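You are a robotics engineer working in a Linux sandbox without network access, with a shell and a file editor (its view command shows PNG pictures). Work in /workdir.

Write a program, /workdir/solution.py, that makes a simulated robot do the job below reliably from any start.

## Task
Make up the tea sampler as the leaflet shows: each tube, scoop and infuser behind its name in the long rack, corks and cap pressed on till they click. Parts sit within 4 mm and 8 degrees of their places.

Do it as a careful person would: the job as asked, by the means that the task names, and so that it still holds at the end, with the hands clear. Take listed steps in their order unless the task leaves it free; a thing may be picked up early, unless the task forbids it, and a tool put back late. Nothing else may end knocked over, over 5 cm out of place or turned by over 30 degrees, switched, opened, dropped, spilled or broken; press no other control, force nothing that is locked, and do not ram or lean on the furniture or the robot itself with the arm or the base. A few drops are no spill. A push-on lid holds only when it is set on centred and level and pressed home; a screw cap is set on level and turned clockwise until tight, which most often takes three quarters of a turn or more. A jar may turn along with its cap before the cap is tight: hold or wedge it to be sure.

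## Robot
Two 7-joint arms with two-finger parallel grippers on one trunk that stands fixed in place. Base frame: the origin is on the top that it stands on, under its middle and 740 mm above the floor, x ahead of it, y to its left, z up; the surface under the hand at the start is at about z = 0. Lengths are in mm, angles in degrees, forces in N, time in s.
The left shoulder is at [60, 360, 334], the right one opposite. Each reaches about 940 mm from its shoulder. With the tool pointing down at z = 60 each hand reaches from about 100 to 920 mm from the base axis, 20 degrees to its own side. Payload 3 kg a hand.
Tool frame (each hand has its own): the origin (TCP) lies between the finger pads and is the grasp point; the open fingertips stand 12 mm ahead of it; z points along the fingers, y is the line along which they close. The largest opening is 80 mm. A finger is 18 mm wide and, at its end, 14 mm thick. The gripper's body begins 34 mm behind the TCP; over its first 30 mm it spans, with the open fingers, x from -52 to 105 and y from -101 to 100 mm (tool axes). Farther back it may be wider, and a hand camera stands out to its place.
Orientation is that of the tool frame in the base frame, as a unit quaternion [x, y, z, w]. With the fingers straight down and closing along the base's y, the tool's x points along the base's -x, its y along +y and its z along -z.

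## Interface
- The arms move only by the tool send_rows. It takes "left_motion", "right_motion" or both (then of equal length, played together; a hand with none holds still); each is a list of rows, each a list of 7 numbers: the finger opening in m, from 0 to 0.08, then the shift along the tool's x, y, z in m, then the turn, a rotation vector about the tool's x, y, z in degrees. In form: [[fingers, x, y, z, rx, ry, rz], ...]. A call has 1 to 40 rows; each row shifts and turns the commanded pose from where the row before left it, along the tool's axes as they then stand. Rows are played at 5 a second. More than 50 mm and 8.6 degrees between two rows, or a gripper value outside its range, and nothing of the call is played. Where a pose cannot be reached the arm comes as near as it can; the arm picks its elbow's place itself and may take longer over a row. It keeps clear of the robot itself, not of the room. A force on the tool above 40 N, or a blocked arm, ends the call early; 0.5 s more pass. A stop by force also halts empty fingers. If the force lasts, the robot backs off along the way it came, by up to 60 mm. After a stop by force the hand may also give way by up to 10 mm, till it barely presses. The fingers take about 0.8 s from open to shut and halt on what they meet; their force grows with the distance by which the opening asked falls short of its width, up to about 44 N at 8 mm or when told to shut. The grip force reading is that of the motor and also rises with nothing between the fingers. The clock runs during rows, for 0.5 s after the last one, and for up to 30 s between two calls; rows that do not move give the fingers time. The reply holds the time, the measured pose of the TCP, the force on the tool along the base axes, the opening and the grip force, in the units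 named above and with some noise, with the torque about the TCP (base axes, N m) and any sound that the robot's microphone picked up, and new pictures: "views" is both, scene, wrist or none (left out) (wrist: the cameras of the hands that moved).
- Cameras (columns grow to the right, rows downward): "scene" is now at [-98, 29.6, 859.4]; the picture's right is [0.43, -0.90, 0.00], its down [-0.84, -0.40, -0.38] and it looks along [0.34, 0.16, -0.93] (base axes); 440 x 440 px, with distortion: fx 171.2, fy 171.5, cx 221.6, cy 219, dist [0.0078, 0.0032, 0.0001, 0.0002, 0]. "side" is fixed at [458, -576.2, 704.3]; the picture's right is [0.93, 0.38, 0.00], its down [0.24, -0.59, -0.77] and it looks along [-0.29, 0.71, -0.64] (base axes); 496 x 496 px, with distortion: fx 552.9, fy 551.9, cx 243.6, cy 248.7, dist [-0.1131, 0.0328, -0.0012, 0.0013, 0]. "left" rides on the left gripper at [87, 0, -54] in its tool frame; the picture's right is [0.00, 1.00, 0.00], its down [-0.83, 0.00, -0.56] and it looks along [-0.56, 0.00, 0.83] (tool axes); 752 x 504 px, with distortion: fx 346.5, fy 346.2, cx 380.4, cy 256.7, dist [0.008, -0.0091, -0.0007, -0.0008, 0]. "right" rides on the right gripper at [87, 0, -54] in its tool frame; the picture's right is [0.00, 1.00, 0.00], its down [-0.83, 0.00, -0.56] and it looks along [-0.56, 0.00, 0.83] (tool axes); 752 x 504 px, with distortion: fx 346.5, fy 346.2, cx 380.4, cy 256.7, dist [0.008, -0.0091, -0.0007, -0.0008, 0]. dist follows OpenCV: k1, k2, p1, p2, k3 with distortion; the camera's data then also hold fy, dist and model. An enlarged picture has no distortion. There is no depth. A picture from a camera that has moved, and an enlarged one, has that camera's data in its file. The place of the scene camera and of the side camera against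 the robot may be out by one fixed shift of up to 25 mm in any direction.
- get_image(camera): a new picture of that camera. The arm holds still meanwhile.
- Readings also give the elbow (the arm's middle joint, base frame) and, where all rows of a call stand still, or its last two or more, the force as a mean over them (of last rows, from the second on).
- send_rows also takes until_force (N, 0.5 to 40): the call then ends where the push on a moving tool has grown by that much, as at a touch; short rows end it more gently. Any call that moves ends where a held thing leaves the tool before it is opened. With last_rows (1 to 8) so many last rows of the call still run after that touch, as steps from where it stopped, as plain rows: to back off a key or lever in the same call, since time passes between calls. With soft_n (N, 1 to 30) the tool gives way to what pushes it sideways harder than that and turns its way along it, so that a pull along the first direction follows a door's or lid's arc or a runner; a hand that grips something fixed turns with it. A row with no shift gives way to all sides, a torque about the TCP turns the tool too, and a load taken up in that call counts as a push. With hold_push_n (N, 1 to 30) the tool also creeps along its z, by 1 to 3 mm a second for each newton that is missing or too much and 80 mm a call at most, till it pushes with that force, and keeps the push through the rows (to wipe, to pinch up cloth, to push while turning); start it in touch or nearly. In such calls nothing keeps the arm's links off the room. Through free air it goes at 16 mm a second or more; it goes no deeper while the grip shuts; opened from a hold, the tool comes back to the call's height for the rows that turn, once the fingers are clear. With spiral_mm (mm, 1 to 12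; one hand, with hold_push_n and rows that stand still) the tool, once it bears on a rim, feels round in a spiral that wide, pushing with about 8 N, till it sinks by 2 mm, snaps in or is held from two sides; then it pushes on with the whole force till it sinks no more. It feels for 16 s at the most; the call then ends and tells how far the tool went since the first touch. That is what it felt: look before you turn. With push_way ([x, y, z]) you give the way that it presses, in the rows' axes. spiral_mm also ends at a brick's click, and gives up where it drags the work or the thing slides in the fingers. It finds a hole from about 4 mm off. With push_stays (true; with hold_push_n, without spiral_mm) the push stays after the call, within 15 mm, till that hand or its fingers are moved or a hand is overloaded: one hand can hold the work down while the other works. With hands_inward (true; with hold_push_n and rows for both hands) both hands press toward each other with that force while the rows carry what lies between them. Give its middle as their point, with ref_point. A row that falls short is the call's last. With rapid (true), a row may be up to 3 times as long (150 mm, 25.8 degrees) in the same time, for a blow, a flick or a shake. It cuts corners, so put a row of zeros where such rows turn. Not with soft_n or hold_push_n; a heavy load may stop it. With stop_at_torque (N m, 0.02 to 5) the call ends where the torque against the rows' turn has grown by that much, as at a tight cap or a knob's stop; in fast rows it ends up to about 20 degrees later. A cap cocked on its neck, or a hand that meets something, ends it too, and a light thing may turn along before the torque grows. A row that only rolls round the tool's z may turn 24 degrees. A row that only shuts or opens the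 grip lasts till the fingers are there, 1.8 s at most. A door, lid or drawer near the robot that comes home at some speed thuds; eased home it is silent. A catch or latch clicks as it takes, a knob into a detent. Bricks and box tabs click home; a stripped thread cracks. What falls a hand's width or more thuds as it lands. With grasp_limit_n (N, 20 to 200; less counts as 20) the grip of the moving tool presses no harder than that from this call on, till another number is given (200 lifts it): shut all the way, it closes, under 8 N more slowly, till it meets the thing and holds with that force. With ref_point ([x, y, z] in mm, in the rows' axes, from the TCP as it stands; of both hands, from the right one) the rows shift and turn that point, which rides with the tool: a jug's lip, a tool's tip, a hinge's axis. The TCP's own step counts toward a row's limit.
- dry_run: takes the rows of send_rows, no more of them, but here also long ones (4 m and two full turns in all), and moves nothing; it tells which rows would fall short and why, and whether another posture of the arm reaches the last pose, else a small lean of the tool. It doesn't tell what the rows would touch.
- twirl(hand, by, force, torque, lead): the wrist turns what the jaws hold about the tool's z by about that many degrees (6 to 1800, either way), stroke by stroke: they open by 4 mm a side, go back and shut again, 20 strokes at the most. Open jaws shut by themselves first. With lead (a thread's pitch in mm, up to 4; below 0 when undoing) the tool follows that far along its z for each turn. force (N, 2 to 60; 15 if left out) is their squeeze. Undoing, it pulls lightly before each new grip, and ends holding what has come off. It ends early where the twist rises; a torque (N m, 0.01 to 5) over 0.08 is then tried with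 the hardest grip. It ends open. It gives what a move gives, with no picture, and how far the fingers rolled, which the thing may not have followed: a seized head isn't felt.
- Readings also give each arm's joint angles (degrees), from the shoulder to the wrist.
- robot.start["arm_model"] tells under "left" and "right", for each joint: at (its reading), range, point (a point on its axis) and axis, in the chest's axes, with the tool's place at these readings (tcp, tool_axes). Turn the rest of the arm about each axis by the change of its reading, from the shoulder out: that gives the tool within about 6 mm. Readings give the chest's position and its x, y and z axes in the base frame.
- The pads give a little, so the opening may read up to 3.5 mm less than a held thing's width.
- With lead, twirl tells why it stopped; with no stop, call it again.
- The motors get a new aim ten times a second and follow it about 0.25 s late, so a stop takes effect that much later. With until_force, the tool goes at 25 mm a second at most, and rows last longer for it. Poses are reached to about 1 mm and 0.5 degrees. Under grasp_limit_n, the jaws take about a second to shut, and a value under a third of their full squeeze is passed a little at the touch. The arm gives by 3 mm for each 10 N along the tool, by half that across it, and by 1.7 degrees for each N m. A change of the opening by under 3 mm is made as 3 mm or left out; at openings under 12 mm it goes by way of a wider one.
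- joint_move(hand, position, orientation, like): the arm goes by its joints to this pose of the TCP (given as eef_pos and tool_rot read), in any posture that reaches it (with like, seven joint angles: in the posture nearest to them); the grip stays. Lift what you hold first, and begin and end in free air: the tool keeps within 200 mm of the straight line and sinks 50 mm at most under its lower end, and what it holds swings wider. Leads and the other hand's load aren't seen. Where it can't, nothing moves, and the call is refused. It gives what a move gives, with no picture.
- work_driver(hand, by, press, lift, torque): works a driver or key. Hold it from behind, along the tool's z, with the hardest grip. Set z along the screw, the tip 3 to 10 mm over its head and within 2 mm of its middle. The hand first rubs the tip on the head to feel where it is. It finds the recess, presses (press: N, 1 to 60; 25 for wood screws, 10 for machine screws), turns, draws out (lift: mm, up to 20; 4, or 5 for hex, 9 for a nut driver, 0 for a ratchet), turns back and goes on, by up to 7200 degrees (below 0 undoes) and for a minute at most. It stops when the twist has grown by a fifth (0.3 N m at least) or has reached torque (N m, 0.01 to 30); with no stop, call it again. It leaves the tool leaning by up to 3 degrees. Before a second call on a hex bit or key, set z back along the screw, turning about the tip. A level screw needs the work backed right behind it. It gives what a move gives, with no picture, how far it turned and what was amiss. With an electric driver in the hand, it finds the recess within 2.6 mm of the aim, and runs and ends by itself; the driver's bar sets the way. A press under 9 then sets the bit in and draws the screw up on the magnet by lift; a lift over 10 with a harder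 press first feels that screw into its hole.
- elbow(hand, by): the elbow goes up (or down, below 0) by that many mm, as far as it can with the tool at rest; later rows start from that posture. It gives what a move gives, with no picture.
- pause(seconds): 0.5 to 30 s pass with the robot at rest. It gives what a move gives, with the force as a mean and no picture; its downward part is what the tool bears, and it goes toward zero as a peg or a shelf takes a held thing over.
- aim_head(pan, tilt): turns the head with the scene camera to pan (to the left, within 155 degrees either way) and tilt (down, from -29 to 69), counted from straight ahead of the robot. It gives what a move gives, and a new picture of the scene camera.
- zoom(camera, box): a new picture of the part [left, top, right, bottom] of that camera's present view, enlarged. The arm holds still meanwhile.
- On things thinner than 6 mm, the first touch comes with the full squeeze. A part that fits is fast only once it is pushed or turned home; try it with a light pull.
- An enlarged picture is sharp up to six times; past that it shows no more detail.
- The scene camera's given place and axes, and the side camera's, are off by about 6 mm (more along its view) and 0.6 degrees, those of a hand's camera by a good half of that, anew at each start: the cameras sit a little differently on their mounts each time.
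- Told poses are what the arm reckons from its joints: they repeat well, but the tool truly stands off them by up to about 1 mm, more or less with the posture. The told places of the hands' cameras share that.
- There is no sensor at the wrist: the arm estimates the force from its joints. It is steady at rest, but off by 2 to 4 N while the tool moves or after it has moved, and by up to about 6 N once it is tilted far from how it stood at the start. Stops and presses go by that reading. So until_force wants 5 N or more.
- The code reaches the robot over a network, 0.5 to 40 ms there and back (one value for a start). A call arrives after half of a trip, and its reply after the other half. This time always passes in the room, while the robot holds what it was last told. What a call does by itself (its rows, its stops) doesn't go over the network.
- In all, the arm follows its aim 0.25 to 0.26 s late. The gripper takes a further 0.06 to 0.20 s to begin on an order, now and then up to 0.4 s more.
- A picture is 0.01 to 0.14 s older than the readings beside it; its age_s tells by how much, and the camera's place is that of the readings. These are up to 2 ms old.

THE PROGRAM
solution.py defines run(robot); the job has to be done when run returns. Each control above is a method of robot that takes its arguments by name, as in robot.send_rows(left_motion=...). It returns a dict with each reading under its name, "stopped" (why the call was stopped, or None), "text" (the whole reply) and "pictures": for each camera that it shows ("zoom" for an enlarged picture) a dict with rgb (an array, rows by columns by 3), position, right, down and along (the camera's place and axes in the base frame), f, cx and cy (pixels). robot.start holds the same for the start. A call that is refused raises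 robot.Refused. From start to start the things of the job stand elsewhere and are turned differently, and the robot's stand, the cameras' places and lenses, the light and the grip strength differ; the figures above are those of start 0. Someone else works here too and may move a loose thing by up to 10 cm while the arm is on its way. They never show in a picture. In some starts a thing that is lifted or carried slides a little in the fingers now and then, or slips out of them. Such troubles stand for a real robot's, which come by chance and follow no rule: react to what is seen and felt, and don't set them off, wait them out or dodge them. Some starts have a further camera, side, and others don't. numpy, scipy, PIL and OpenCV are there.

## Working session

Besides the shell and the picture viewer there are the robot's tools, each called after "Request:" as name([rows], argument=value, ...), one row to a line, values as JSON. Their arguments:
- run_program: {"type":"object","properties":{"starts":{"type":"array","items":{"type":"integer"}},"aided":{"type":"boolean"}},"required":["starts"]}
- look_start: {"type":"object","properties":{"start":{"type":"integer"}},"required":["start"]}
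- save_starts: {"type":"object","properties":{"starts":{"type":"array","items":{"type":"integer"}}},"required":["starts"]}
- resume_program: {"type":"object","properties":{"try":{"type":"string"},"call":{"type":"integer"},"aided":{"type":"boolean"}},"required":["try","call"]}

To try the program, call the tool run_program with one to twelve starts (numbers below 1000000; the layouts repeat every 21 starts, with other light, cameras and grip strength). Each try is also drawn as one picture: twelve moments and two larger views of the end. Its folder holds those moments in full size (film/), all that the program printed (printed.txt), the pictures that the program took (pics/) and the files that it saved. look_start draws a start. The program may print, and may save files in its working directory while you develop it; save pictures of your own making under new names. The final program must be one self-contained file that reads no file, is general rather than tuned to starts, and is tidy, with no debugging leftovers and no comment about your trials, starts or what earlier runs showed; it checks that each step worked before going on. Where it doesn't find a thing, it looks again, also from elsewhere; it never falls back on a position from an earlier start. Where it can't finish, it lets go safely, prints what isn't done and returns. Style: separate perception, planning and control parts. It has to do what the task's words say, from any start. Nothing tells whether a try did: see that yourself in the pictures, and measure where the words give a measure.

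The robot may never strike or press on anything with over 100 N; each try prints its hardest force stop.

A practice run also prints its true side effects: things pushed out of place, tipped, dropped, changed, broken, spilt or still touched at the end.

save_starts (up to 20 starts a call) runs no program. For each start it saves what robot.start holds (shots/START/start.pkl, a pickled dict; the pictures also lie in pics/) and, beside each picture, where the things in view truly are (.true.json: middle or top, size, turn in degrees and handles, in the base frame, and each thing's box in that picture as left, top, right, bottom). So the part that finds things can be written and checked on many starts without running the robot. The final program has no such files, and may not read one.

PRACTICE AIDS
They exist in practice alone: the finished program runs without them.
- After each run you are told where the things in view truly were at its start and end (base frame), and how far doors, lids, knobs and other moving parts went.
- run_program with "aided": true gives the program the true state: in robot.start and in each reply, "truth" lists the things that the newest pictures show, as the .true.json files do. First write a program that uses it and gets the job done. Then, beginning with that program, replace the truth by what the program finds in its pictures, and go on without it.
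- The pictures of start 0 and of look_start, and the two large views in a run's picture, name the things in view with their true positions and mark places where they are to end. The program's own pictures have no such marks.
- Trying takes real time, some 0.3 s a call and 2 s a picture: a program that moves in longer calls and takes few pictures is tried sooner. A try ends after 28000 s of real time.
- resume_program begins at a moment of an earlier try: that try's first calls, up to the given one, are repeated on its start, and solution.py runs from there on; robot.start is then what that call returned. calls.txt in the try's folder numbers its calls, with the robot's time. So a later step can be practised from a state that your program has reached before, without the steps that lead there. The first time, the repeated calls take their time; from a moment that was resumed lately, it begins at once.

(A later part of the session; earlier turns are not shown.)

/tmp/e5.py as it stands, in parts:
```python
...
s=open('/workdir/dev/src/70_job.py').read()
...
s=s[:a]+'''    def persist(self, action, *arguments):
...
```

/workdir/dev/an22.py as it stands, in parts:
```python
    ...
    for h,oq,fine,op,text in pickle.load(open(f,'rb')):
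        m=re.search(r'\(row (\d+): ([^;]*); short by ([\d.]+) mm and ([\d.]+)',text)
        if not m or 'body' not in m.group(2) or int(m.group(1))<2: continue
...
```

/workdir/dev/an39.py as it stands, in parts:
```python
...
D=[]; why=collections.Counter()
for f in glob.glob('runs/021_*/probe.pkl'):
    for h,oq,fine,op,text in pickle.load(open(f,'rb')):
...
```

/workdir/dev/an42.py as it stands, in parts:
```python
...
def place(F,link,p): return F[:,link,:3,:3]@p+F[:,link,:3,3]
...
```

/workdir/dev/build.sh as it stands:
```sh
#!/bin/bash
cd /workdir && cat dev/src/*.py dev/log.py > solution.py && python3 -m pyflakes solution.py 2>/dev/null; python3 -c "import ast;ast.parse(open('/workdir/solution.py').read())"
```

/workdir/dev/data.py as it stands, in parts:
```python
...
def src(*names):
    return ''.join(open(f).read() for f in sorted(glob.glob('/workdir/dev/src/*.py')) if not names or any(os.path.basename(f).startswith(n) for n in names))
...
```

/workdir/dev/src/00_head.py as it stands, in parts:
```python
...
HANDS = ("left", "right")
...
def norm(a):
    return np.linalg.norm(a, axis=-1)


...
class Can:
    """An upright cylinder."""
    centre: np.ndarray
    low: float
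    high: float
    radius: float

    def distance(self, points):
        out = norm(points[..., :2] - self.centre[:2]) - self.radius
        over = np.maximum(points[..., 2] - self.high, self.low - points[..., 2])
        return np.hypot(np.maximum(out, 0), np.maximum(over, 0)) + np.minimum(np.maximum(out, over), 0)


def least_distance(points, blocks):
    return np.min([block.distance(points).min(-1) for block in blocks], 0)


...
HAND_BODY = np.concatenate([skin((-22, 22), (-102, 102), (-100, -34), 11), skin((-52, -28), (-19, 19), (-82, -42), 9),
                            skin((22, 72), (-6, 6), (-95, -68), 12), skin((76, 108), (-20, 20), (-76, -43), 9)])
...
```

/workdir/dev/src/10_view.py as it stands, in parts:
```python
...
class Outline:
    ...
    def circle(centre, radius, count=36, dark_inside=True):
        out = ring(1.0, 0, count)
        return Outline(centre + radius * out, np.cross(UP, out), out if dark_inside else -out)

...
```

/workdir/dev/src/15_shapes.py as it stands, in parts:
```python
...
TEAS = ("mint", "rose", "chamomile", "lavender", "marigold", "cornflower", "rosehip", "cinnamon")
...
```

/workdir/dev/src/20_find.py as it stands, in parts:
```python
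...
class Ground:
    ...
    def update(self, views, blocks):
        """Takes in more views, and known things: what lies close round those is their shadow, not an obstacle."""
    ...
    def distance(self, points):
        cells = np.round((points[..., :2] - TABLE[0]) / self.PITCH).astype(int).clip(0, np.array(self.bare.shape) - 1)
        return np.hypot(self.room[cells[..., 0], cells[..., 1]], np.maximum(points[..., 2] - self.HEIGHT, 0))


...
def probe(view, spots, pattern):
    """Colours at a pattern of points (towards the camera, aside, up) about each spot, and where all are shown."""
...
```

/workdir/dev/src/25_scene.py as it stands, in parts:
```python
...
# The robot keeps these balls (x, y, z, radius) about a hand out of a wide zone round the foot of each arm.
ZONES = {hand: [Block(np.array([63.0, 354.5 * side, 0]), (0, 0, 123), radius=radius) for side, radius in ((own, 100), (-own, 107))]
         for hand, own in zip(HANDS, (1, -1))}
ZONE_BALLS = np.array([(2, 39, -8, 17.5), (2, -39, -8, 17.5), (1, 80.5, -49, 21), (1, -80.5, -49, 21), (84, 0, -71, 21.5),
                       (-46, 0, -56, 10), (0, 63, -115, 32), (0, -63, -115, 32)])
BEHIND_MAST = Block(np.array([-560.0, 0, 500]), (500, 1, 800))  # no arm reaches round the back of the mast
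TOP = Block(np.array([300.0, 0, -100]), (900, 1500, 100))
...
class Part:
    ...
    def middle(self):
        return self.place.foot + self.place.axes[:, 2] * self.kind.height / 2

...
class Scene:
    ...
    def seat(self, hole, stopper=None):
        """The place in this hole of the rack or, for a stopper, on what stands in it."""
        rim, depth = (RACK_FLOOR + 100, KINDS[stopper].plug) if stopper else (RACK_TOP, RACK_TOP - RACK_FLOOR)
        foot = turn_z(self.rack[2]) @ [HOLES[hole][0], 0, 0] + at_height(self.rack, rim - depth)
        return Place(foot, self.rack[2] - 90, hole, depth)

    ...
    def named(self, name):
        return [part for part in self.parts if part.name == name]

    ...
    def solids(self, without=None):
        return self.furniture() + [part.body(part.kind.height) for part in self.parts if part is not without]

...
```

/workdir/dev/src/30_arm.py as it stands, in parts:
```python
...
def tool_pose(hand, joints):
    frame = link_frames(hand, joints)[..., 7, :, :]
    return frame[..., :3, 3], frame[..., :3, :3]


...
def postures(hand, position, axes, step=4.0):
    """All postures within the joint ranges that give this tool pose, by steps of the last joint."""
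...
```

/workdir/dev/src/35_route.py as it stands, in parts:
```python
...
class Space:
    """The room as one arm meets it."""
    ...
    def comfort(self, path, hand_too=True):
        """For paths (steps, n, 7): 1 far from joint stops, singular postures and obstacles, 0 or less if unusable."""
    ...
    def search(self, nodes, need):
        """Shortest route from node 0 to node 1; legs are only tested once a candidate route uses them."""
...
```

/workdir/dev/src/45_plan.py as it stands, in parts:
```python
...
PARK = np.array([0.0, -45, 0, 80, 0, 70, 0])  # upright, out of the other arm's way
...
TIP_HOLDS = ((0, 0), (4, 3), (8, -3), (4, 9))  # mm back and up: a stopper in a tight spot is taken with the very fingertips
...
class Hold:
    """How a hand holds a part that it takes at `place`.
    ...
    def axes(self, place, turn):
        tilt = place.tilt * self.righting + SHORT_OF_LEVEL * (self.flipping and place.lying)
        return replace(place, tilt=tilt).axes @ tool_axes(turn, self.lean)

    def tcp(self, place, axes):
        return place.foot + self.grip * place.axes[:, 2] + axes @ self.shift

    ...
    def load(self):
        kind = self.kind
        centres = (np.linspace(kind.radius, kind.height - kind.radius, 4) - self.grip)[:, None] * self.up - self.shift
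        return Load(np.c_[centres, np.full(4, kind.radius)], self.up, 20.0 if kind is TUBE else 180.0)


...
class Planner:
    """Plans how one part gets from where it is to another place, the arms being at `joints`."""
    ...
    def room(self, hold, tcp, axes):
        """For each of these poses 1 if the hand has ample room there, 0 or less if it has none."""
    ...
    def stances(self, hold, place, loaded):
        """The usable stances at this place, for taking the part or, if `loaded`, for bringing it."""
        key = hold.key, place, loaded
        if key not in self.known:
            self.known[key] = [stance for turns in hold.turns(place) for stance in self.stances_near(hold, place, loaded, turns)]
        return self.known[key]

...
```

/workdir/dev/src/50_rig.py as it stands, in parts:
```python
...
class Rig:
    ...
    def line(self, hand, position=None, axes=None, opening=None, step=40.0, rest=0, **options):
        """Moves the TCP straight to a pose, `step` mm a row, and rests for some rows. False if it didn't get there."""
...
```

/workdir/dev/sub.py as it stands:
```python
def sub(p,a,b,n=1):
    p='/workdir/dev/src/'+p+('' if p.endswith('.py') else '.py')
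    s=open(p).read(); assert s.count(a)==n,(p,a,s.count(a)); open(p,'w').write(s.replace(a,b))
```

Request:
run_program(starts=[6,12])

```text
start 6: the program ran to its end; ended at 167 s after 568 calls; force stops 0; side effects: none; picture: runs/024_start6/film.png
truly, at the start (base frame, mm): sampler rack middle [266.0, 19.0, 21.0], turned -88.0 degrees; mint tube middle [272.0, -291.0, 56.0], turned -118.0 degrees; rose tube middle [341.0, 274.0, 56.0], turned -69.0 degrees; chamomile tube middle [337.0, -352.0, 56.0], turned -94.0 degrees; lavender tube middle [323.0, 389.0, 56.0], turned -95.0 degrees; marigold tube middle [269.0, -349.0, 56.0], turned -70.0 degrees; cornflower tube middle [390.0, 399.0, 56.0], turned -71.0 degrees; rosehip tube middle [332.0, 331.0, 56.0], turned -84.0 degrees; cinnamon tube middle [275.0, -233.0, 56.0], turned -109.0 degrees; tea scoop middle [399.0, 342.0, 60.0], turned -81.0 degrees; stick infuser middle [340.0, -294.0, 56.0], turned -93.0 degrees; cork stopper middle [357.0, 97.0, 14.0], turned 129.0 degrees; cork stopper middle [150.0, -29.0, 14.0], turned -69.0 degrees; cork stopper middle [141.0, 256.0, 14.0], turned -40.0 degrees; cork stopper middle [138.0, 92.0, 14.0], turned -117.0 degrees; cork stopper middle [386.0, -65.0, 14.0], turned -17.0 degrees
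truly, at the end (base frame, mm): sampler rack middle [266.0, 19.0, 21.0], turned -88.0 degrees; mint tube middle [272.0, -291.0, 56.0], turned -118.0 degrees; rose tube middle [341.0, 274.0, 56.0], turned -69.0 degrees; chamomile tube middle [337.0, -352.0, 56.0], turned -94.0 degrees; lavender tube middle [323.0, 389.0, 56.0], turned -95.0 degrees; marigold tube middle [269.0, -349.0, 56.0], turned -70.0 degrees; cornflower tube middle [390.0, 399.0, 56.0], turned -71.0 degrees; rosehip tube middle [332.0, 331.0, 56.0], turned -84.0 degrees; cinnamon tube middle [275.0, -233.0, 56.0], turned -109.0 degrees; tea scoop middle [399.0, 342.0, 60.0], turned -81.0 degrees; stick infuser middle [340.0, -294.0, 56.0], turned -93.0 degrees; cork stopper middle [357.0, 97.0, 14.0], turned 129.0 degrees; cork stopper middle [150.0, -29.0, 14.0], turned -69.0 degrees; cork stopper middle [141.0, 256.0, 14.0], turned -40.0 degrees; cork stopper middle [138.0, 92.0, 14.0], turned -117.0 degrees; cork stopper middle [386.0, -65.0, 14.0], turned -17.0 degrees
500

start 12: the program ran to its end; ended at 147 s after 557 calls; force stops 0; side effects: none; picture: runs/024_start12/film.png
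truly, at the start (base frame, mm): sampler rack middle [267.0, 103.0, 21.0], turned -89.0 degrees; mint tube middle [287.0, -219.0, 56.0], turned -102.0 degrees; rose tube middle [300.0, 423.0, 56.0], turned -105.0 degrees; chamomile tube middle [366.0, -260.0, 56.0], turned -78.0 degrees; lavender tube middle [352.0, 526.0, 56.0], turned -131.0 degrees; marigold tube middle [300.0, -276.0, 56.0], turned -54.0 degrees; cornflower tube middle [413.0, 496.0, 56.0], turned -107.0 degrees; rosehip tube middle [326.0, 475.0, 56.0], turned -120.0 degrees; cinnamon tube middle [274.0, -163.0, 56.0], turned -93.0 degrees; tea scoop middle [387.0, 444.0, 60.0], turned -117.0 degrees; stick infuser middle [353.0, -204.0, 56.0], turned -77.0 degrees; cork stopper middle [358.0, 141.0, 14.0], turned -2.0 degrees; cork stopper middle [114.0, 23.0, 14.0], turned -39.0 degrees; cork stopper middle [88.0, 84.0, 14.0], turned 109.0 degrees; cork stopper middle [402.0, -46.0, 14.0], turned -100.0 degrees; cork stopper middle [390.0, 298.0, 14.0], turned -95.0 degrees
truly, at the end (base frame, mm): sampler rack middle [267.0, 103.0, 21.0], turned -89.0 degrees; mint tube middle [287.0, -219.0, 56.0], turned -102.0 degrees; rose tube middle [300.0, 423.0, 56.0], turned -105.0 degrees; chamomile tube middle [366.0, -260.0, 56.0], turned -78.0 degrees; lavender tube middle [352.0, 526.0, 56.0], turned -131.0 degrees; marigold tube middle [300.0, -276.0, 56.0], turned -54.0 degrees; cornflower tube middle [413.0, 496.0, 56.0], turned -107.0 degrees; rosehip tube middle [326.0, 475.0, 56.0], turned -120.0 degrees; cinnamon tube middle [274.0, -163.0, 56.0], turned -93.0 degrees; tea scoop middle [387.0, 444.0, 60.0], turned -117.0 degrees; stick infuser middle [353.0, -204.0, 56.0], turned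 -77.0 degrees; cork stopper middle [358.0, 141.0, 14.0], turned -2.0 degrees; cork stopper middle [114.0, 23.0, 14.0], turned -39.0 degrees; cork stopper middle [88.0, 84.0, 14.0], turned 109.0 degrees; cork stopper middle [402.0, -46.0, 14.0], turned -100.0 degrees; cork stopper middle [390.0, 298.0, 14.0], turned -95.0 degrees
500
```

```bash
cd /workdir && export OMP_NUM_THREADS=1 && sh dev/build.sh; cat > dev/an54.py <<'E'
import sys,re; sys.path.insert(0,'dev')
from data import *
exec(src()); np.set_printoptions(precision=1,suppress=True,linewidth=200)
R=[]; why={}
for run in glob.glob('runs/024_*'):
    for h,o,fine,op,t in pickle.load(open(run+'/probe.pkl','rb')):
        m=re.search(r'\(row (\d+): ([^;]*); short by ([\d.]+)',t)
        if not m: why['ok']=why.get('ok',0)+1; continue
        why[m.group(2)]=why.get(m.group(2),0)+1
        if 'body' not in m.group(2): continue
        j=int(m.group(1)); P=tool_pose(h,fine)[0]; step=norm(P[1]-P[0]); x=j-float(m.group(3))/step
        if x<0: continue
        i=int(x); q=fine[i]+(fine[min(i+1,40)]-fine[i])*(x-i); R.append((h,q,op,fine[:i+1]))
print(why); pickle.dump(R,open('dev/probes3.pkl','wb'))
im=np.full((700,1500,3),255,np.uint8)
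for h,q,op,_ in R:
    p,A=tool_pose(h,q); Z=ZONE_BALLS[:,:3]@A.T+p; z=ZONES[h][0].distance(Z)-ZONE_BALLS[:,3]; cam=Z[4]; r=norm((cam-ZONES[h][0].centre)[:2])
    col=(0,0,255) if z.min()>6 else (0,160,0)
    cv2.circle(im,(int(r*2.5),int(700-cam[2]*1.8)),2,col,-1)
    cv2.circle(im,(int(600+(q[3]-150)*14),int(600-z.min()*5)),2,col,-1)
    cv2.circle(im,(int(1050+(q[3]-150)*14),int(600-q[5]*5)),2,col,-1)
for r in range(0,201,50): cv2.putText(im,str(r),(int(r*2.5),690),0,.5,(0,0,0))
for z in range(50,380,50): cv2.putText(im,str(z),(0,int(700-z*1.8)),0,.5,(0,0,0))
for a in range(150,180,5):
    for x in (600,1050): cv2.putText(im,str(a),(int(x+(a-150)*14),690),0,.5,(0,0,0))
for z in range(0,110,20): cv2.putText(im,str(z),(570,600-z*5),0,.5,(0,0,0))
cv2.imwrite('v/a.png',im)
E
python3 dev/an54.py
```

```text
{"the arm would meet the robot's body": 808, 'ok': 183, 'joint 4 at its end (1 is at the shoulder)': 9}
```

View /workdir/v/a.png

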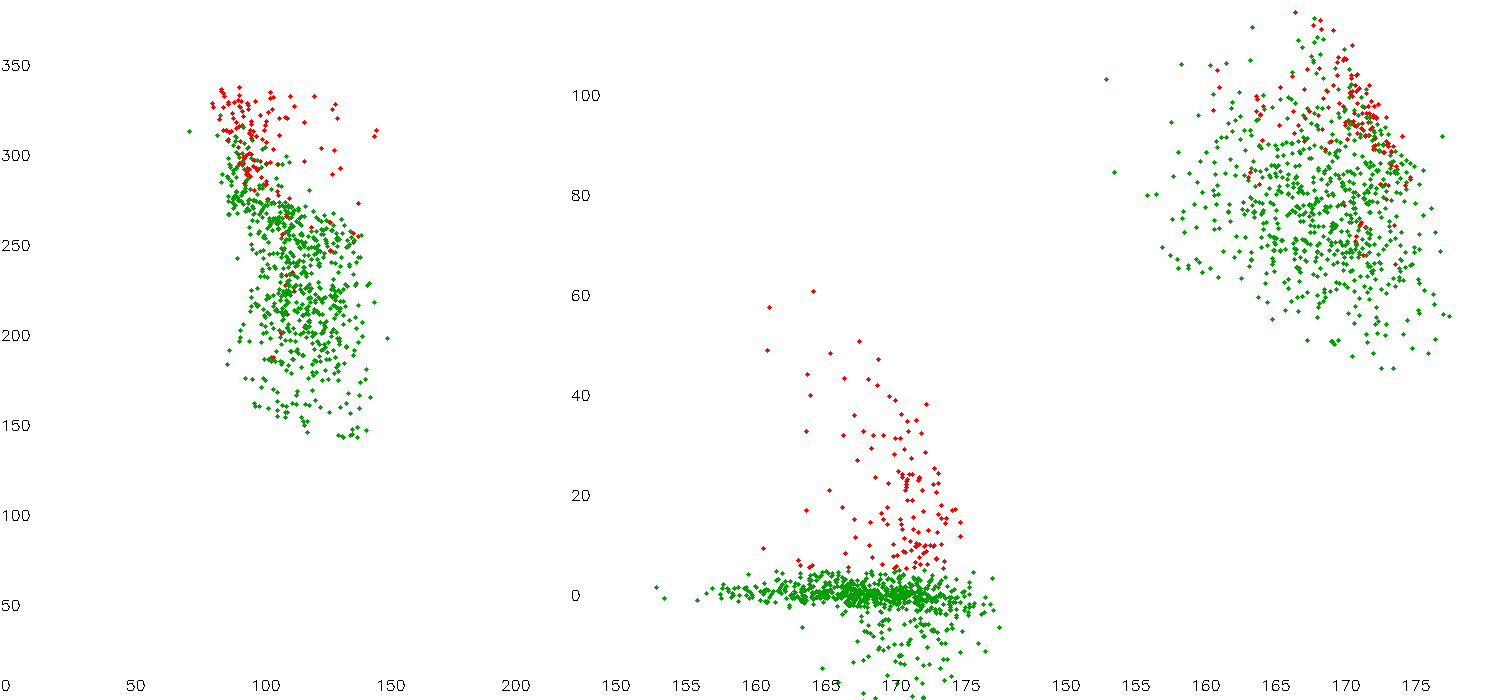

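```bash
cd /workdir && export OMP_NUM_THREADS=1 && cat > dev/an55.py <<'E'
import sys,re; sys.path.insert(0,'dev')
from data import *
exec(src()); np.set_printoptions(precision=1,suppress=True,linewidth=200)
R=pickle.load(open('dev/probes3.pkl','rb'))
im=np.full((600,1500,3),255,np.uint8); cols=[(0,0,255),(255,0,0),(0,200,200),(200,200,0),(0,160,0),(200,0,200),(0,0,0),(0,0,0)]
for h,q,op,_ in R:
    p,A=tool_pose(h,q); Z=ZONE_BALLS[:,:3]@A.T+p; z=ZONES[h][0].distance(Z)-ZONE_BALLS[:,3]; k=z.argmin(); d=(Z[k]-ZONES[h][0].centre)*[1,1 if h=='left' else -1,1]
    y=int(300-z[k]*12); c=cols[k]
    cv2.circle(im,(int(30+Z[k][2]*1.5),y),2,c,-1)
    cv2.circle(im,(int(750+np.degrees(np.arctan2(d[1],d[0]))*3),y),2,c,-1)
    cv2.circle(im,(int(1000+op+np.random.rand()*20),y),2,c,-1)
    cv2.circle(im,(int(1200+(np.degrees(np.arccos(-A[2,2]))-40)*9),y),2,c,-1)
for z in range(0,330,50): cv2.putText(im,str(z),(int(30+z*1.5),590),0,.5,(0,0,0))
for z in range(-20,25,5): cv2.putText(im,str(z),(0,300-z*12),0,.5,(0,0,0)); cv2.line(im,(30,300-z*12),(1500,300-z*12),(220,220,220))
cv2.imwrite('v/a.png',im)
E
python3 dev/an55.py
```

```text
(no output)
```

View /workdir/v/a.png

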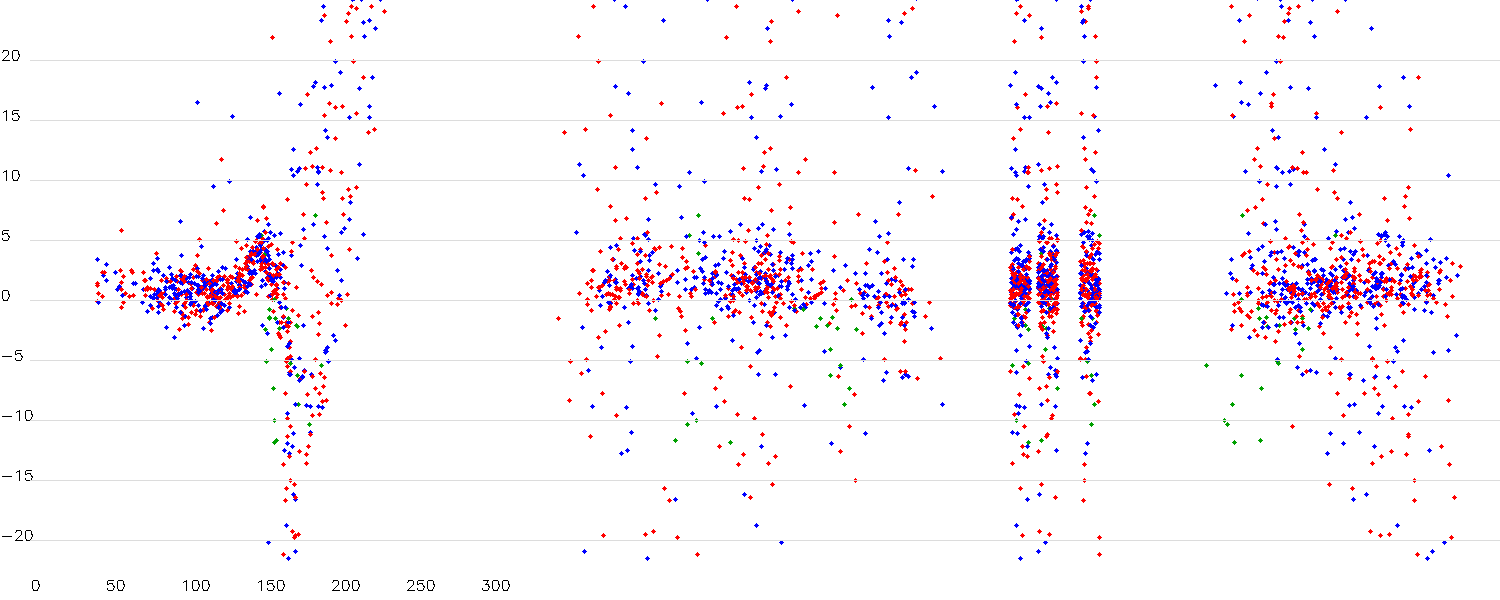

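```bash
cd /workdir && export OMP_NUM_THREADS=1 && python3 - <<'E'
import pickle,numpy as np
for f in ('probes','probes2'):
    R=pickle.load(open('dev/%s.pkl'%f,'rb')); print(f,type(R),len(R)); e=R[0]; print([getattr(x,'shape',x if not isinstance(x,(list,tuple)) else len(x)) for x in e] if isinstance(e,(tuple,list)) else e)
E
grep -l "probes.pkl" dev/*.py; sed -n 1,25p dev/an39.py; grep -n "probes.pkl" -B12 dev/an2[0-3].py | head -40
```

```text
probes <class 'list'> 685
['left', (7,), (7,), (), "the arm would meet the robot's body", (19, 7)]
probes2 <class 'list'> 2908
['left', (7,), (7,), (), 'free', (41, 7)]
dev/an14.py
dev/an15.py
dev/an16.py
dev/an20.py
import sys,re,collections; sys.path.insert(0,'dev')
from data import *
exec(src()); np.set_printoptions(precision=0,suppress=True,linewidth=200)
D=[]; why=collections.Counter()
for f in glob.glob('runs/021_*/probe.pkl'):
    for h,oq,fine,op,text in pickle.load(open(f,'rb')):
        m=re.search(r'\(row (\d+): ([^;]*);',text)
        if not m: why['free']+=1; D.append((h,oq,fine[-1],op,'free',fine)); continue
        k=int(m.group(1)); why[re.sub(r'[\d.]+','',m.group(2))[:60]+(' first' if k==1 else '')]+=1
        if k>1: D.append((h,oq,(fine[k]+fine[k-1])/2,op,m.group(2),fine[:k]))
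print(why); pickle.dump(D,open('dev/probes2.pkl','wb')); print(text[:700])
R=collections.defaultdict(list)
for h,oq,q,op,w,_ in D:
    if 'meet' not in w: continue
    C=ball_centres(link_frames(h,q)); a,b=SELF_PAIRS; G=norm(C[a]-C[b])-BALLS[a,4]-BALLS[b,4]+22*(BALL_LINK[a]==4); m=G.argmin()
    mv=BALL_LINK>=2; opts=[(G[m],'self %d-%d'%(BALL_LINK[a[m]],BALL_LINK[b[m]]))]
    for n,bl in [('zone',z) for z in ZONES[h]]+[('mast',x) for x in ROBOT_BLOCKS[6:]]+[('back',x) for x in ROBOT_BLOCKS[4:6]]:
        d=bl.distance(C[mv])-BALLS[mv,4]; opts.append((d.min(),'%s-%d'%(n,BALL_LINK[mv][d.argmin()])))
    O=ball_centres(link_frames(other_hand(h),oq)); opts.append(((norm(C[:,None]-O)-BALLS[:,4,None]-BALLS[:,4]).min(),'other'))
    g,n=min(opts); R[n,w[19:35]].append(g)
for k in sorted(R): print(k,len(R[k]),np.percentile(R[k],[0,10,50,90,100]))
dev/an20.py-1-import sys,re,collections; sys.path.insert(0,'dev')
dev/an20.py-2-from data import *
dev/an20.py-3-exec(src()); np.set_printoptions(precision=0,suppress=True,linewidth=200)
dev/an20.py:4:D=pickle.load(open('dev/probes.pkl','rb')); R=[]
```

```bash
cd /workdir && export OMP_NUM_THREADS=1 && cat > dev/an56.py <<'E'
import sys,re; sys.path.insert(0,'dev')
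from data import *
exec(src()); np.set_printoptions(precision=1,suppress=True,linewidth=200)
B=[];F=[]  # tool poses mirrored to the left side, own flag, set
def add(L,h,q,k):
    p,A=tool_pose(h,np.atleast_2d(q))
    for p,A in zip(p,A):
        s=np.sign(p[1]); M=np.array([1,s,1.])
        if norm((p*M)[:2]-[63,354.5])<300 and p[2]<300: L.append(np.r_[p*M,(A*M[:,None]*M).ravel(),(s>0)==(h=='left'),k])
for k,f in enumerate(('probes','probes2')):
    for h,o,q,op,w,fine in pickle.load(open('dev/%s.pkl'%f,'rb')):
        if 'body' in w: add(B,h,q,k)
        add(F,h,fine[:-3][::2] if len(fine)>3 else fine[:1],k)
for h,q,op,fine in pickle.load(open('dev/probes3.pkl','rb')): add(B,h,q,2); add(F,h,fine[:-1][::-2],2)
B,F=np.array(B),np.array(F)
def balls(x):
    b=x[5:]; L=[(b[0],s*b[1],b[2],b[3]) for s in (1,-1)]+[(b[4],s*b[5],b[6],b[7]) for s in (1,-1)]+[(b[8],0,b[9],b[10]),(b[11],0,b[12],b[13])]+[(0,s*b[14],b[15],b[16]) for s in (1,-1)]
    return np.array(L)
def gap(x,D):
    b=balls(x); C=b[:,:3]@D[:,3:12].reshape(-1,3,3).swapaxes(1,2)+D[:,None,:3]
    return Can(x[:2],-50,x[2]-x[4],100-x[4]).distance(C)-x[4]-b[:,3]-(1-D[:,12:13])*x[3]
x0=np.array([63,354.5,147,7,5, 2,39,-8,17.5, 1,80.5,-49,21, 84,-71,21.5, -46,-56,10, 63,-115,32.])
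g=gap(x0,B).min(1); B=B[g<25]; F=F[gap(x0,F).min(1)<25]; print(len(B),len(F))
def res(x): return np.r_[np.arctan(gap(x,B).min(1)/4)*4,np.arctan(np.minimum(gap(x,F).min(1),0)/8)*8,(x-x0)/8]
x=least_squares(res,x0,loss='soft_l1').x; print(x[:5]); print(balls(x))
g=gap(x,B)
for k in range(3):
    for j in (0,1,2,3,4,5,6,7):
        m=(B[:,13]==k)&(g.argmin(1)==j)
        if m.sum()>3: print(k,j,m.sum(),np.percentile(g[m].min(1),[5,25,50,75,95]))
print('free',np.percentile(gap(x,F).min(1),[0,.2,1,5]))
E
python3 dev/an56.py
```

```text
1178 3193
[ 65.5 353.9 156.5  -1.5  12.5]
[[   0.6   43.8   -1.8   12.6]
 [   0.6  -43.8   -1.8   12.6]
 [  -0.2   79.3  -51.8   20.5]
 [  -0.2  -79.3  -51.8   20.5]
 [  91.1    0.   -70.4   14.8]
 [ -40.1    0.   -61.7   15.8]
 [   0.    62.9 -108.5   32.8]
 [   0.   -62.9 -108.5   32.8]]
0 0 53 [-12.5  -7.2  -2.5  -1.    2. ]
0 1 54 [-9.5 -5.5 -1.5  0.2  2.4]
0 2 60 [-3.1 -1.   0.4  1.2  3.1]
0 3 59 [-3.7 -2.  -0.5  1.4  3.3]
0 4 77 [-3.6 -0.9 -0.   1.4  5.5]
0 5 20 [-2.  -0.8  0.3  2.6  8. ]
0 6 18 [-12.2  -7.4  -1.7   0.6   3.4]
0 7 22 [-4.7 -2.1 -0.2  1.2  3.2]
1 0 67 [-4.1 -1.4  1.   9.  18.3]
1 1 52 [-4.4 -1.5  0.6  3.1 11.8]
1 2 10 [-1.5  0.6  2.7 16.1 20.3]
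1 3 17 [-4.3 -1.5 -0.1  0.8  7.6]
2 0 259 [-1.7 -0.5  0.2  0.8  8.9]
2 1 393 [-2.2 -0.5  0.2  1.  10.4]
2 4 13 [-2.9 -1.2  0.4  2.1  4.5]
free [-10.3  -1.    1.4   2.9]
```

```bash
cd /workdir && export OMP_NUM_THREADS=1 && cat >> dev/an56.py <<'E'
print('---')
def rep(x):
    g=gap(x,B)
    for k in (0,2):
        for j in ((0,1),(2,3),(4,)):
            m=(B[:,13]==k)&np.isin(g.argmin(1),j)
            if m.sum()>3: print(k,j,m.sum(),np.percentile(g[m].min(1),[5,25,50,75,95]))
    print('free',np.percentile(gap(x,F).min(1),[0,.2,1,5]))
for free in ([2,4],[2,4,13,14,15],[0,2,4,5,6,7,8,13,14,15]):
    def full(y): x=x0.copy(); x[free]=y; return x
    x=full(least_squares(lambda y:res(full(y)),x0[free],loss='soft_l1').x); print(free,x[free]); rep(x)
g=gap(x,B); Bc=B[(g.argmin(1)==4)]; C=balls(x)[4,:3]@Bc[:,3:12].reshape(-1,3,3).swapaxes(1,2)+Bc[:,:3]
for c,b,gg in zip(C,Bc,g[g.argmin(1)==4].min(1)):
    if c[2]>120: print(int(b[13]),round(norm(c[:2]-x[:2])),round(c[2]),'lean',round(np.degrees(np.arccos(-b[11]))),round(gg,1),end=' | ')
E
python3 dev/an56.py | sed -n '/---/,$p'
```

```text
---
[2, 4] [156.8   9.2]
0 (0, 1) 96 [-11.8  -7.3  -4.4   0.    4.5]
0 (2, 3) 128 [-12.1  -9.7  -7.8  -5.5  -0.9]
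0 (4,) 84 [-11.2  -7.1  -1.9   0.5   3.2]
2 (0, 1) 644 [-2.1 -0.3  0.7  1.7  9.7]
2 (4,) 21 [-10.5  -6.4  -3.3   0.4   1.4]
free [-11.3  -3.5   0.2   3.2]
[2, 4, 13, 14, 15] [156.4   7.8  95.3 -56.7   4. ]
0 (0, 1) 104 [-11.6  -7.3  -4.1  -0.3   4.3]
0 (2, 3) 130 [-12.2  -9.8  -7.9  -5.7  -0.9]
0 (4,) 73 [-6.6 -2.4 -0.1  2.1  6.4]
2 (0, 1) 653 [-2.1 -0.4  0.7  1.7  9.5]
2 (4,) 12 [-3.3 -0.7  0.3  0.9  1.8]
free [-11.1  -2.2   0.8   3.2]
[0, 2, 4, 5, 6, 7, 8, 13, 14, 15] [ 60.9 157.8  16.9   2.6  41.9   3.7  10.7  93.8 -63.    9.8]
0 (0, 1) 106 [-12.2  -7.3  -3.1  -0.5   3.3]
0 (2, 3) 129 [-11.6  -8.5  -6.4  -3.8   0.9]
0 (4,) 71 [-7.1 -3.   0.3  2.7  6.7]
2 (0, 1) 657 [-2.1 -0.7  0.2  1.1 10.2]
2 (4,) 8 [-1.9 -1.1  1.1  3.1  5.4]
free [-11.1  -1.8   0.9   2.7]
0 113 125 lean 29 -3.5 | 0 108 136 lean 45 -8.9 | 0 114 139 lean 18 -3.2 | 0 100 153 lean 10 -12.8 | 0 111 138 lean 52 1.6 | 0 114 136 lean 45 4.2 | 0 111 136 lean 44 1.4 | 0 109 137 lean 47 -1.1 | 0 115 131 lean 40 -1.4 | 0 112 138 lean 51 2.1 | 0 114 136 lean 45 4.6 | 0 109 138 lean 51 -0.5 | 0 109 158 lean 40 4.1 | 0 110 132 lean 43 0.5 | 0 85 165 lean 19 -9.8 | 0 112 143 lean 21 -4.9 | 0 110 164 lean 22 1.7 | 0 109 159 lean 41 -1.8 | 0 113 124 lean 28 -4.1 | 0 112 135 lean 44 2.2 | 0 111 133 lean 39 1.0 | 0 109 137 lean 47 -0.6 | 0 109 135 lean 52 -1.1 | 0 111 134 lean 40 0.9 | 0 109 132 lean 38 -1.0 | 0 108 161 lean 46 5.6 | 0 114 158 lean 40 8.7 | 0 114 130 lean 39 3.9 | 0 112 124 lean 31 -5.1 | 0 114 121 lean 24 -3.0 | 0 114 131 lean 42 4.0 | 0 113 137 lean 51 2.8 | 0 117 136 lean 46 6.8 | 0 108 137 lean 47 -1.5 | 0 113 130 lean 39 3.2 | 0 117 135 lean 42 6.7 | 0 110 134 lean 50 -0.1 | 0 114 134 lean 40 3.9 | 0 113 121 lean 27 -4.3 | 0 107 136 lean 44 -3.0 | 0 108 134 lean 49 -2.1 | 0 113 133 lean 39 3.2 | 0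 109 130 lean 40 -1.1 | 0 110 137 lean 50 0.3 | 0 110 135 lean 43 0.6 | 0 114 129 lean 38 4.2 | 0 106 132 lean 37 -3.6 | 0 109 138 lean 52 -8.0 | 0 111 140 lean 19 -5.5 | 0 107 136 lean 46 -2.7 | 0 112 134 lean 41 2.3 | 0 111 135 lean 42 0.9 | 0 114 137 lean 50 3.8 | 0 112 137 lean 49 2.6 | 0 112 133 lean 40 1.7 | 1 101 153 lean 87 -4.7 | 1 108 163 lean 99 6.8 | 1 80 179 lean 71 11.2 | 2 91 166 lean 47 -0.2 | 2 104 162 lean 51 2.9 | 2 104 162 lean 47 2.4 | 2 110 159 lean 51 6.1 | 2 92 164 lean 44 -2.1 | 2 105 163 lean 52 3.9 | 2 93 164 lean 43 -1.4 | 2 101 160 lean 49 -1.0 | 
```

```bash
cd /workdir && export OMP_NUM_THREADS=1 && python3 - <<'E'
import sys; sys.path.insert(0,'dev')
from sub import sub
sub('00_head','''    """An upright cylinder."""
    centre: np.ndarray
    low: float
    high: float
    radius: float

    def distance(self, points):
        out = norm(points[..., :2] - self.centre[:2]) - self.radius
        over = np.maximum(points[..., 2] - self.high, self.low - points[..., 2])
        return np.hypot(np.maximum(out, 0), np.maximum(over, 0)) + np.minimum(np.maximum(out, over), 0)
''','''    """An upright cylinder, with a coat that rounds its edges."""
    centre: np.ndarray
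    low: float
    high: float
    radius: float
    coat: float = 0.0

    def distance(self, points):
        out = norm(points[..., :2] - self.centre[:2]) - self.radius
        over = np.maximum(points[..., 2] - self.high, self.low - points[..., 2])
        return np.hypot(np.maximum(out, 0), np.maximum(over, 0)) + np.minimum(np.maximum(out, over), 0) - self.coat
''')
s=open('dev/src/25_scene.py').read()
a=s.index('ZONES = {'); b=s.index('BEHIND_MAST =')
s=s[:a]+'''ZONES = {hand: [Can(np.array([65.5, 354.0 * side]), -50, 144, 87.5, coat) for side, coat in ((own, 12.5), (-own, 18))]
         for hand, own in zip(HANDS, (1, -1))}
ZONE_BALLS = np.array([(0.6, 43.8, -2, 12.6), (0.6, -43.8, -2, 12.6), (0, 79.3, -52, 20.5), (0, -79.3, -52, 20.5),
                       (91, 0, -70.4, 14.8), (-40, 0, -62, 15.8), (0, 63, -108.5, 32.8), (0, -63, -108.5, 32.8)])
'''+s[b:]
open('dev/src/25_scene.py','w').write(s)
E
python3 dev/an53.py | awk '{k=$1 $3 $7 $8 $9; if(!(k in s)){s[k]=1; print}}' | sed 's/  */ /g' | cut -c1-92 | grep -v "^017_start5[23] [5-7].* BAD"
```

```text
017_start45 43 ok 9 / 10 [ 0.1 36.6 17.6 70.7 116.5 5.9 37.4 73.6] arm 39 [160. 266. 81.] 
017_start45 46 ok 0 / 4 [ 1.5 37.8 18.9 71.9 117.9 5.8 33.2 71.1] arm 39 [161. 265. 30.] 
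017_start46 324 ok 9 / 10 [ 24.4 8. 56. 32.6 118.2 1.3 62.9 46.7] arm 39 [135. 249. 77.] 
017_start46 327 ok 0 / 4 [ 24.6 8.5 56.2 33.2 118.6 1.1 59.9 43.6] arm 39 [135. 249. 26.] 
017_start46 386 ok 10 / 11 [ 41.3 0.4 75.9 15.8 117.8 8.3 76.9 35.3] arm 40 [ 87. 224. 76.] 
017_start46 389 ok 3 / 4 [ 42. 0.9 76.7 16.3 118.4 8.6 75. 31.7] arm 34 [ 87. 223. 27.] 
017_start52 243 ok 9 / 10 [ 12.2 46.6 17.6 71.4 121.4 -0.5 27.5 65.5] arm 28 [143. 236. 76.]
017_start52 246 ok 0 / 4 [ 13.7 47.4 19.2 72. 122.7 0.4 20.8 60.8] arm 33 [143. 235. 26.] 
017_start53 45 BAD 9 / 10 [ -1.3 42.4 4.8 71.6 112.5 -2.5 20.4 66.5] arm 31 [134. 241. 77.] 
017_start53 49 BAD 12 / 13 [ -2. 41.6 4.4 70.9 111.8 -3.1 20. 66. ] arm 31 [134. 242. 76.] [
017_start54 237 ok 3 / 4 [11.3 12.5 55.4 56.8 5.8 73.2 80.3 81.2] arm 39 [171. 400. 29.] 
017_start55 321 ok 4 / 11 [ 38.7 3.4 80.2 33.8 120.5 46.3 101.5 73.3] arm 25 [ 97. 226. 76.]
017_start55 324 ok 3 / 4 [ 39.7 4.2 73.9 21.8 120.6 8.5 73.6 36.2] arm 36 [ 97. 225. 27.] 
017_start61 42 ok 4 / 12 [ 4.8 2. 55.2 51.9 87.2 63.4 88.9 86.8] arm 26 [ 129. -261. 75.] 
017_start61 45 ok 3 / 4 [ 4.9 1.7 49.7 45.7 -2.9 64.4 73.4 70.9] arm 34 [ 128. -261. 25.] 
017_start61 517 ok 10 / 11 [ 14.4 46.3 20.8 70.6 123. -0.1 29.6 64.9] arm 25 [207. 357. 75.]
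017_start61 520 ok 3 / 4 [ 14.7 46.4 21. 70.7 123.2 0.1 21.5 59.4] arm 26 [207. 357. 25.] 
018_start63 43 ok 10 / 11 [ 26.3 12.6 57.7 37.9 122. 5.6 66.1 52.5] arm 34 [ 98. 229. 79.] 
018_start63 372 ok 3 / 10 [ 47.3 5.6 87.6 31.4 123.5 48.1 106.2 72. ] arm 34 [ 16. 224. 77.]
018_start63 604 ok 9 / 10 [ -0.1 72.4 17.7 117.6 99.9 79.9 64.1 128. ] arm 23 [211. 345. 143
018_start63 606 ok 4 / 5 [ -0.7 72.2 4.9 113.7 65.9 79. 43.9 116. ] arm 44 [211. 344. 104.] 
020_start66 50 ok 10 / 11 [ 0.7 33.6 20.1 67.4 116.4 4.5 38.9 71.3] arm 39 [159. 268. 80.] 
020_start66 54 ok 3 / 4 [ 1.5 34.2 20.9 68. 117.1 3.9 34.7 68.2] arm 38 [160. 267. 30.] 
020_start67 308 ok 3 / 4 [31.5 8.6 75.6 45.3 5.8 80.2 92.5 72.3] arm 29 [135. 251. 27.] 
020_start69 317 ok 3 / 4 [31.2 7.9 75.3 44.5 4.9 79.6 91.9 71.3] arm 28 [141. 255. 27.] 
020_start76 319 ok 10 / 11 [ 39.3 4. 73.3 21.7 120.3 8.4 75.7 39.9] arm 40 [ 97. 225. 76.] 
020_start76 323 ok 3 / 4 [ 40.2 4.4 74.2 21.9 120.9 8.7 73.7 36.3] arm 38 [ 97. 225. 26.] 
020_start82 49 ok 3 / 4 [10.1 7.4 54.8 51.4 2.5 69.8 78.7 76.5] arm 42 [ 128. -261. 25.] 
020_start82 517 ok 9 / 10 [ 5.7 52.4 5.3 79.3 117. 2.3 19.1 70.8] arm 28 [207. 356. 76.] 
020_start82 521 ok 3 / 4 [ 6. 53. 5.3 79.9 117.3 2.7 8.6 65.7] arm 23 [207. 356. 26.] 
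022_start103 46 ok 3 / 4 [10.6 7.8 55.3 51.9 3.2 70.3 79.2 77. ] arm 43 [ 128. -261. 25.] 
022_start103 538 ok 10 / 11 [ 5.9 53.2 5.2 80.1 117.3 2.8 18.6 71.2] arm 27 [208. 356. 75.] 
022_start103 542 ok 3 / 4 [ 6.4 53.1 5.8 79.9 117.6 2.8 8.9 65.6] arm 23 [208. 356. 26.] 
022_start90 513 BAD 3 / 11 [11.7 2.9 63.2 52.7 96. 67.6 96.1 89.5] arm 34 [ 175. -348. 86.] 
022_start96 250 BAD 11 / 12 [15.6 -0.6 61.6 41.1 27.8 67.9 82.3 68.8] arm 33 [167. 398. 76.]
022_start96 253 BAD 2 / 11 [ -1.8 19.1 45.8 70.8 95.8 68.2 85. 100.6] arm 27 [168. 399. 76.]
022_start96 260 ok 3 / 4 [ 7.4 8.1 51.7 52.5 1.3 68.7 76.3 76.7] arm 36 [167. 398. 26.] 
```

```bash
cd /workdir && export OMP_NUM_THREADS=1 && python3 - <<'E'
import sys; sys.path.insert(0,'dev')
from sub import sub
sub('45_plan','.min(1) + 4) / 14 for zone','.min(1) + 1) / 9 for zone')
E
cat > dev/why7.py <<'E'
import sys,time; sys.path.insert(0,'dev')
from data import *
exec(src()); np.set_printoptions(precision=1,suppress=True,linewidth=200)
n=int(sys.argv[1]); c={27:(170,-348),33:(168,398)}[n]; hand=HANDS[c[1]<0]
sc=pickle.load(open('dev/sd%d.pkl'%n,'rb')); sc.barred=[]
for t in TEAS: sc.named(t)[0].place=sc.seat(t)
p=min(sc.named('cork'),key=lambda p:norm(p.middle[:2]-c)); print(p.middle)
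if len(sys.argv)>2:
    s=sc.stands[0] if sc.stands[0].centre[1]<0 else sc.stands[1]; d=s.axes[:,0]*float(sys.argv[2]); s.centre=s.centre+d; sc.named('infuser')[0].place.foot+=d; sc.ground.update([],sc.solids()[2:])
P=Planner(sc,p,{h:PARK for h in HANDS})
for tip in TIP_HOLDS+((8,3),):
    for lean in (-50,-55,-60,-65):
        H=Hold(hand,p.kind,p.place,lean,False,tip); T=np.arange(-45,60,3.); A=np.array([H.axes(p.place,t) for t in T]); tcp=H.tcp(p.place,A); r=P.room(H,tcp,A); i=r.argmax()
        if r[i]<=0: continue
        S=P.stances(H,p.place,False); Q=postures(hand,tcp[i],A[i]); sp=Space(hand,PARK,P.solids); cs=sp.comfort(Q[None],False) if len(Q) else np.zeros(1)
        z=ZONES[hand][0].distance(ZONE_BALLS[:,:3]@A[i].T+tcp[i])-ZONE_BALLS[:,3]; B=HAND_BODY@A[i].T+tcp[i]
        print(tip,lean,T[i],'room %.2f'%r[i],z[[0,1,4]],'body %.1f'%least_distance(B,P.solids),'ground %.1f'%sc.ground.distance(B).min(),'n',len(Q),'comfort %.2f'%cs.max(),Q[cs.argmax()].round() if len(Q) else '','stance %.2f'%max([s.mark for s in S]+[0]))
E
python3 dev/why7.py 33; python3 dev/why7.py 27;  python3 dev/why7.py 27 38
```

```text
[167.  398.   13.5]
(0, 0) -55 24.0 room 0.25 [7.2 8.  1.3] body 7.7 ground 76.9 n 55 comfort 0.37 [-102.  -76.  119.  158.   68.  100.  -52.] stance 0.25
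(0, 0) -60 15.0 room 0.08 [13.4  1.6 11.1] body 1.8 ground 81.7 n 54 comfort -0.48 [-37.  24.  15. 162. -12.  56.   8.] stance 0.08
(4, 3) -55 24.0 room 0.70 [10.9 11.7  5.3] body 10.3 ground 77.9 n 55 comfort 0.36 [-86.  32.  47. 163. -34.  60.  28.] stance 0.36
(4, 3) -60 24.0 room 0.50 [11.  11.8 15.3] body 4.8 ground 72.8 n 57 comfort -0.04 [-140.  -36.  134.  159.   36.   67.  -28.] stance 0.44
(4, 3) -65 9.0 room 0.02 [20.8  1.2 24.4] body -1.1 ground 88.1 n 56 comfort -0.95 [-23.  26.   7. 158.  -9.  62.   4.] stance 0.02
(8, -3) -50 24.0 room 0.03 [14.5 15.3 -0.8] body 9.7 ground 76.6 n 53 comfort 0.60 [-124.  -40.  125.  164.   50.   65.  -36.] stance 0.03
(8, -3) -55 27.0 room 0.49 [12.6 17.4  9.2] body 4.7 ground 71.2 n 55 comfort 0.39 [  7.  23. -24. 164.  19.  53. -12.] stance 0.49
(8, -3) -60 9.0 room 0.02 [24.1  5.1 18.7] body -1.2 ground 88.6 n 55 comfort -0.56 [ 57.  44. -49. 158.  40.  69. -36.] stance 0.02
(4, 9) -55 24.0 room 0.76 [10.9 11.7  5.9] body 14.0 ground 80.2 n 55 comfort 0.44 [ 14.  20. -29. 165.  18.  55. -12.] stance 0.15
(4, 9) -60 24.0 room 1.00 [11.  11.8 15.5] body 8.0 ground 74.6 n 57 comfort 0.08 [ 48.  41. -51. 159.  40.  72. -32.] stance 0.15
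(4, 9) -65 24.0 room 0.52 [11.1 11.9 25.2] body 4.9 ground 72.0 n 57 comfort -0.30 [ 128.  -27. -157.  158.  -12.   63.   12.] stance 0.15
(8, 3) -50 24.0 room 0.03 [14.5 15.3 -0.8] body 13.4 ground 79.2 n 53 comfort 0.69 [-116.  -47.  120.  163.   55.   72.  -40.] stance 0.03
(8, 3) -55 24.0 room 1.00 [14.7 15.4  9.3] body 8.3 ground 75.7 n 55 comfort 0.29 [-103.  -76.  118.  157.   67.  100.  -52.] stance 0.55
(8, 3) -60 27.0 room 0.50 [12.8 17.5 19.2] body 4.8 ground 67.9 n 55 comfort 0.16 [-118.  -60.  122.  156.   55.   88.  -44.] stance 0.50
(8, 3) -65 3.0 room 0.02 [27.4  0.7 27.5] body -1.1 ground 97.5 n 57 comfort -0.64 [-83.  51.  51. 154. -48.  84.  36.] stance 0.02
[ 170.1 -348.1   13.5]
(4, 9) -55 -3.0 room 0.06 [10.   1.6  0.1] body 0.9 ground 4.7 n 57 comfort 0.47 [ 56.  25. -42. 165.  30.  59. -20.] stance 0.06
[ 170.1 -348.1   13.5]
(0, 0) -60 0.0 room 0.08 [4.5 0.  5.5] body 1.8 ground 2.5 n 56 comfort 0.17 [ 82.  52. -54. 158.  51.  80. -40.] stance 0.08
(4, 3) -55 3.0 room 0.05 [ 6.   5.7 -0.5] body 10.7 ground 5.0 n 57 comfort 0.33 [-87. -56. 121. 160.  57.  81. -44.] stance 0.05
(4, 3) -60 3.0 room 0.50 [6.2 5.9 9.5] body 4.8 ground 5.0 n 59 comfort -0.05 [-91. -58. 123. 157.  54.  85. -44.] stance 0.00
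(4, 3) -65 -6.0 room 0.02 [12.1 -0.3 19.1] body -1.1 ground 0.0 n 57 comfort 0.31 [ 28.  28. -22. 158.  19.  64. -12.] stance 0.00
(8, -3) -55 3.0 room 0.49 [9.8 9.5 3.5] body 4.7 ground 5.0 n 57 comfort 0.16 [-89. -57. 122. 159.  57.  81. -44.] stance 0.16
(8, -3) -60 -12.0 room 0.02 [19.  -0.8 12.8] body -1.2 ground 0.0 n 58 comfort 0.47 [-16.  24.   9. 162.   3.  55.   4.] stance 0.02
(4, 9) -55 3.0 room 0.13 [6.  5.7 0.2] body 16.7 ground 5.6 n 57 comfort 0.43 [ 66.  28. -47. 164.  32.  60. -24.] stance 0.13
(4, 9) -60 6.0 room 0.57 [4.1 7.9 9.8] body 10.8 ground 7.5 n 59 comfort -0.12 [-141.  -23.  154.  162.   15.   59.  -12.] stance 0.00
(4, 9) -65 3.0 room 0.52 [ 6.3  6.  19.4] body 4.9 ground 5.0 n 59 comfort -0.28 [ 145.  -29. -150.  159.  -17.   64.   16.] stance 0.00
(8, 3) -55 3.0 room 0.50 [9.8 9.5 3.5] body 10.7 ground 5.0 n 57 comfort 0.26 [-88. -56. 121. 160.  57.  82. -44.] stance 0.26
(8, 3) -60 3.0 room 0.50 [ 9.9  9.6 13.5] body 4.8 ground 5.0 n 59 comfort -0.12 [-86. -67. 121. 156.  58.  92. -48.] stance 0.04
(8, 3) -65 -12.0 room 0.02 [19.1 -0.7 22.5] body -1.1 ground 0.0 n 57 comfort 0.31 [ 14.  27. -14. 158.  17.  63.  -8.] stance 0.02
```

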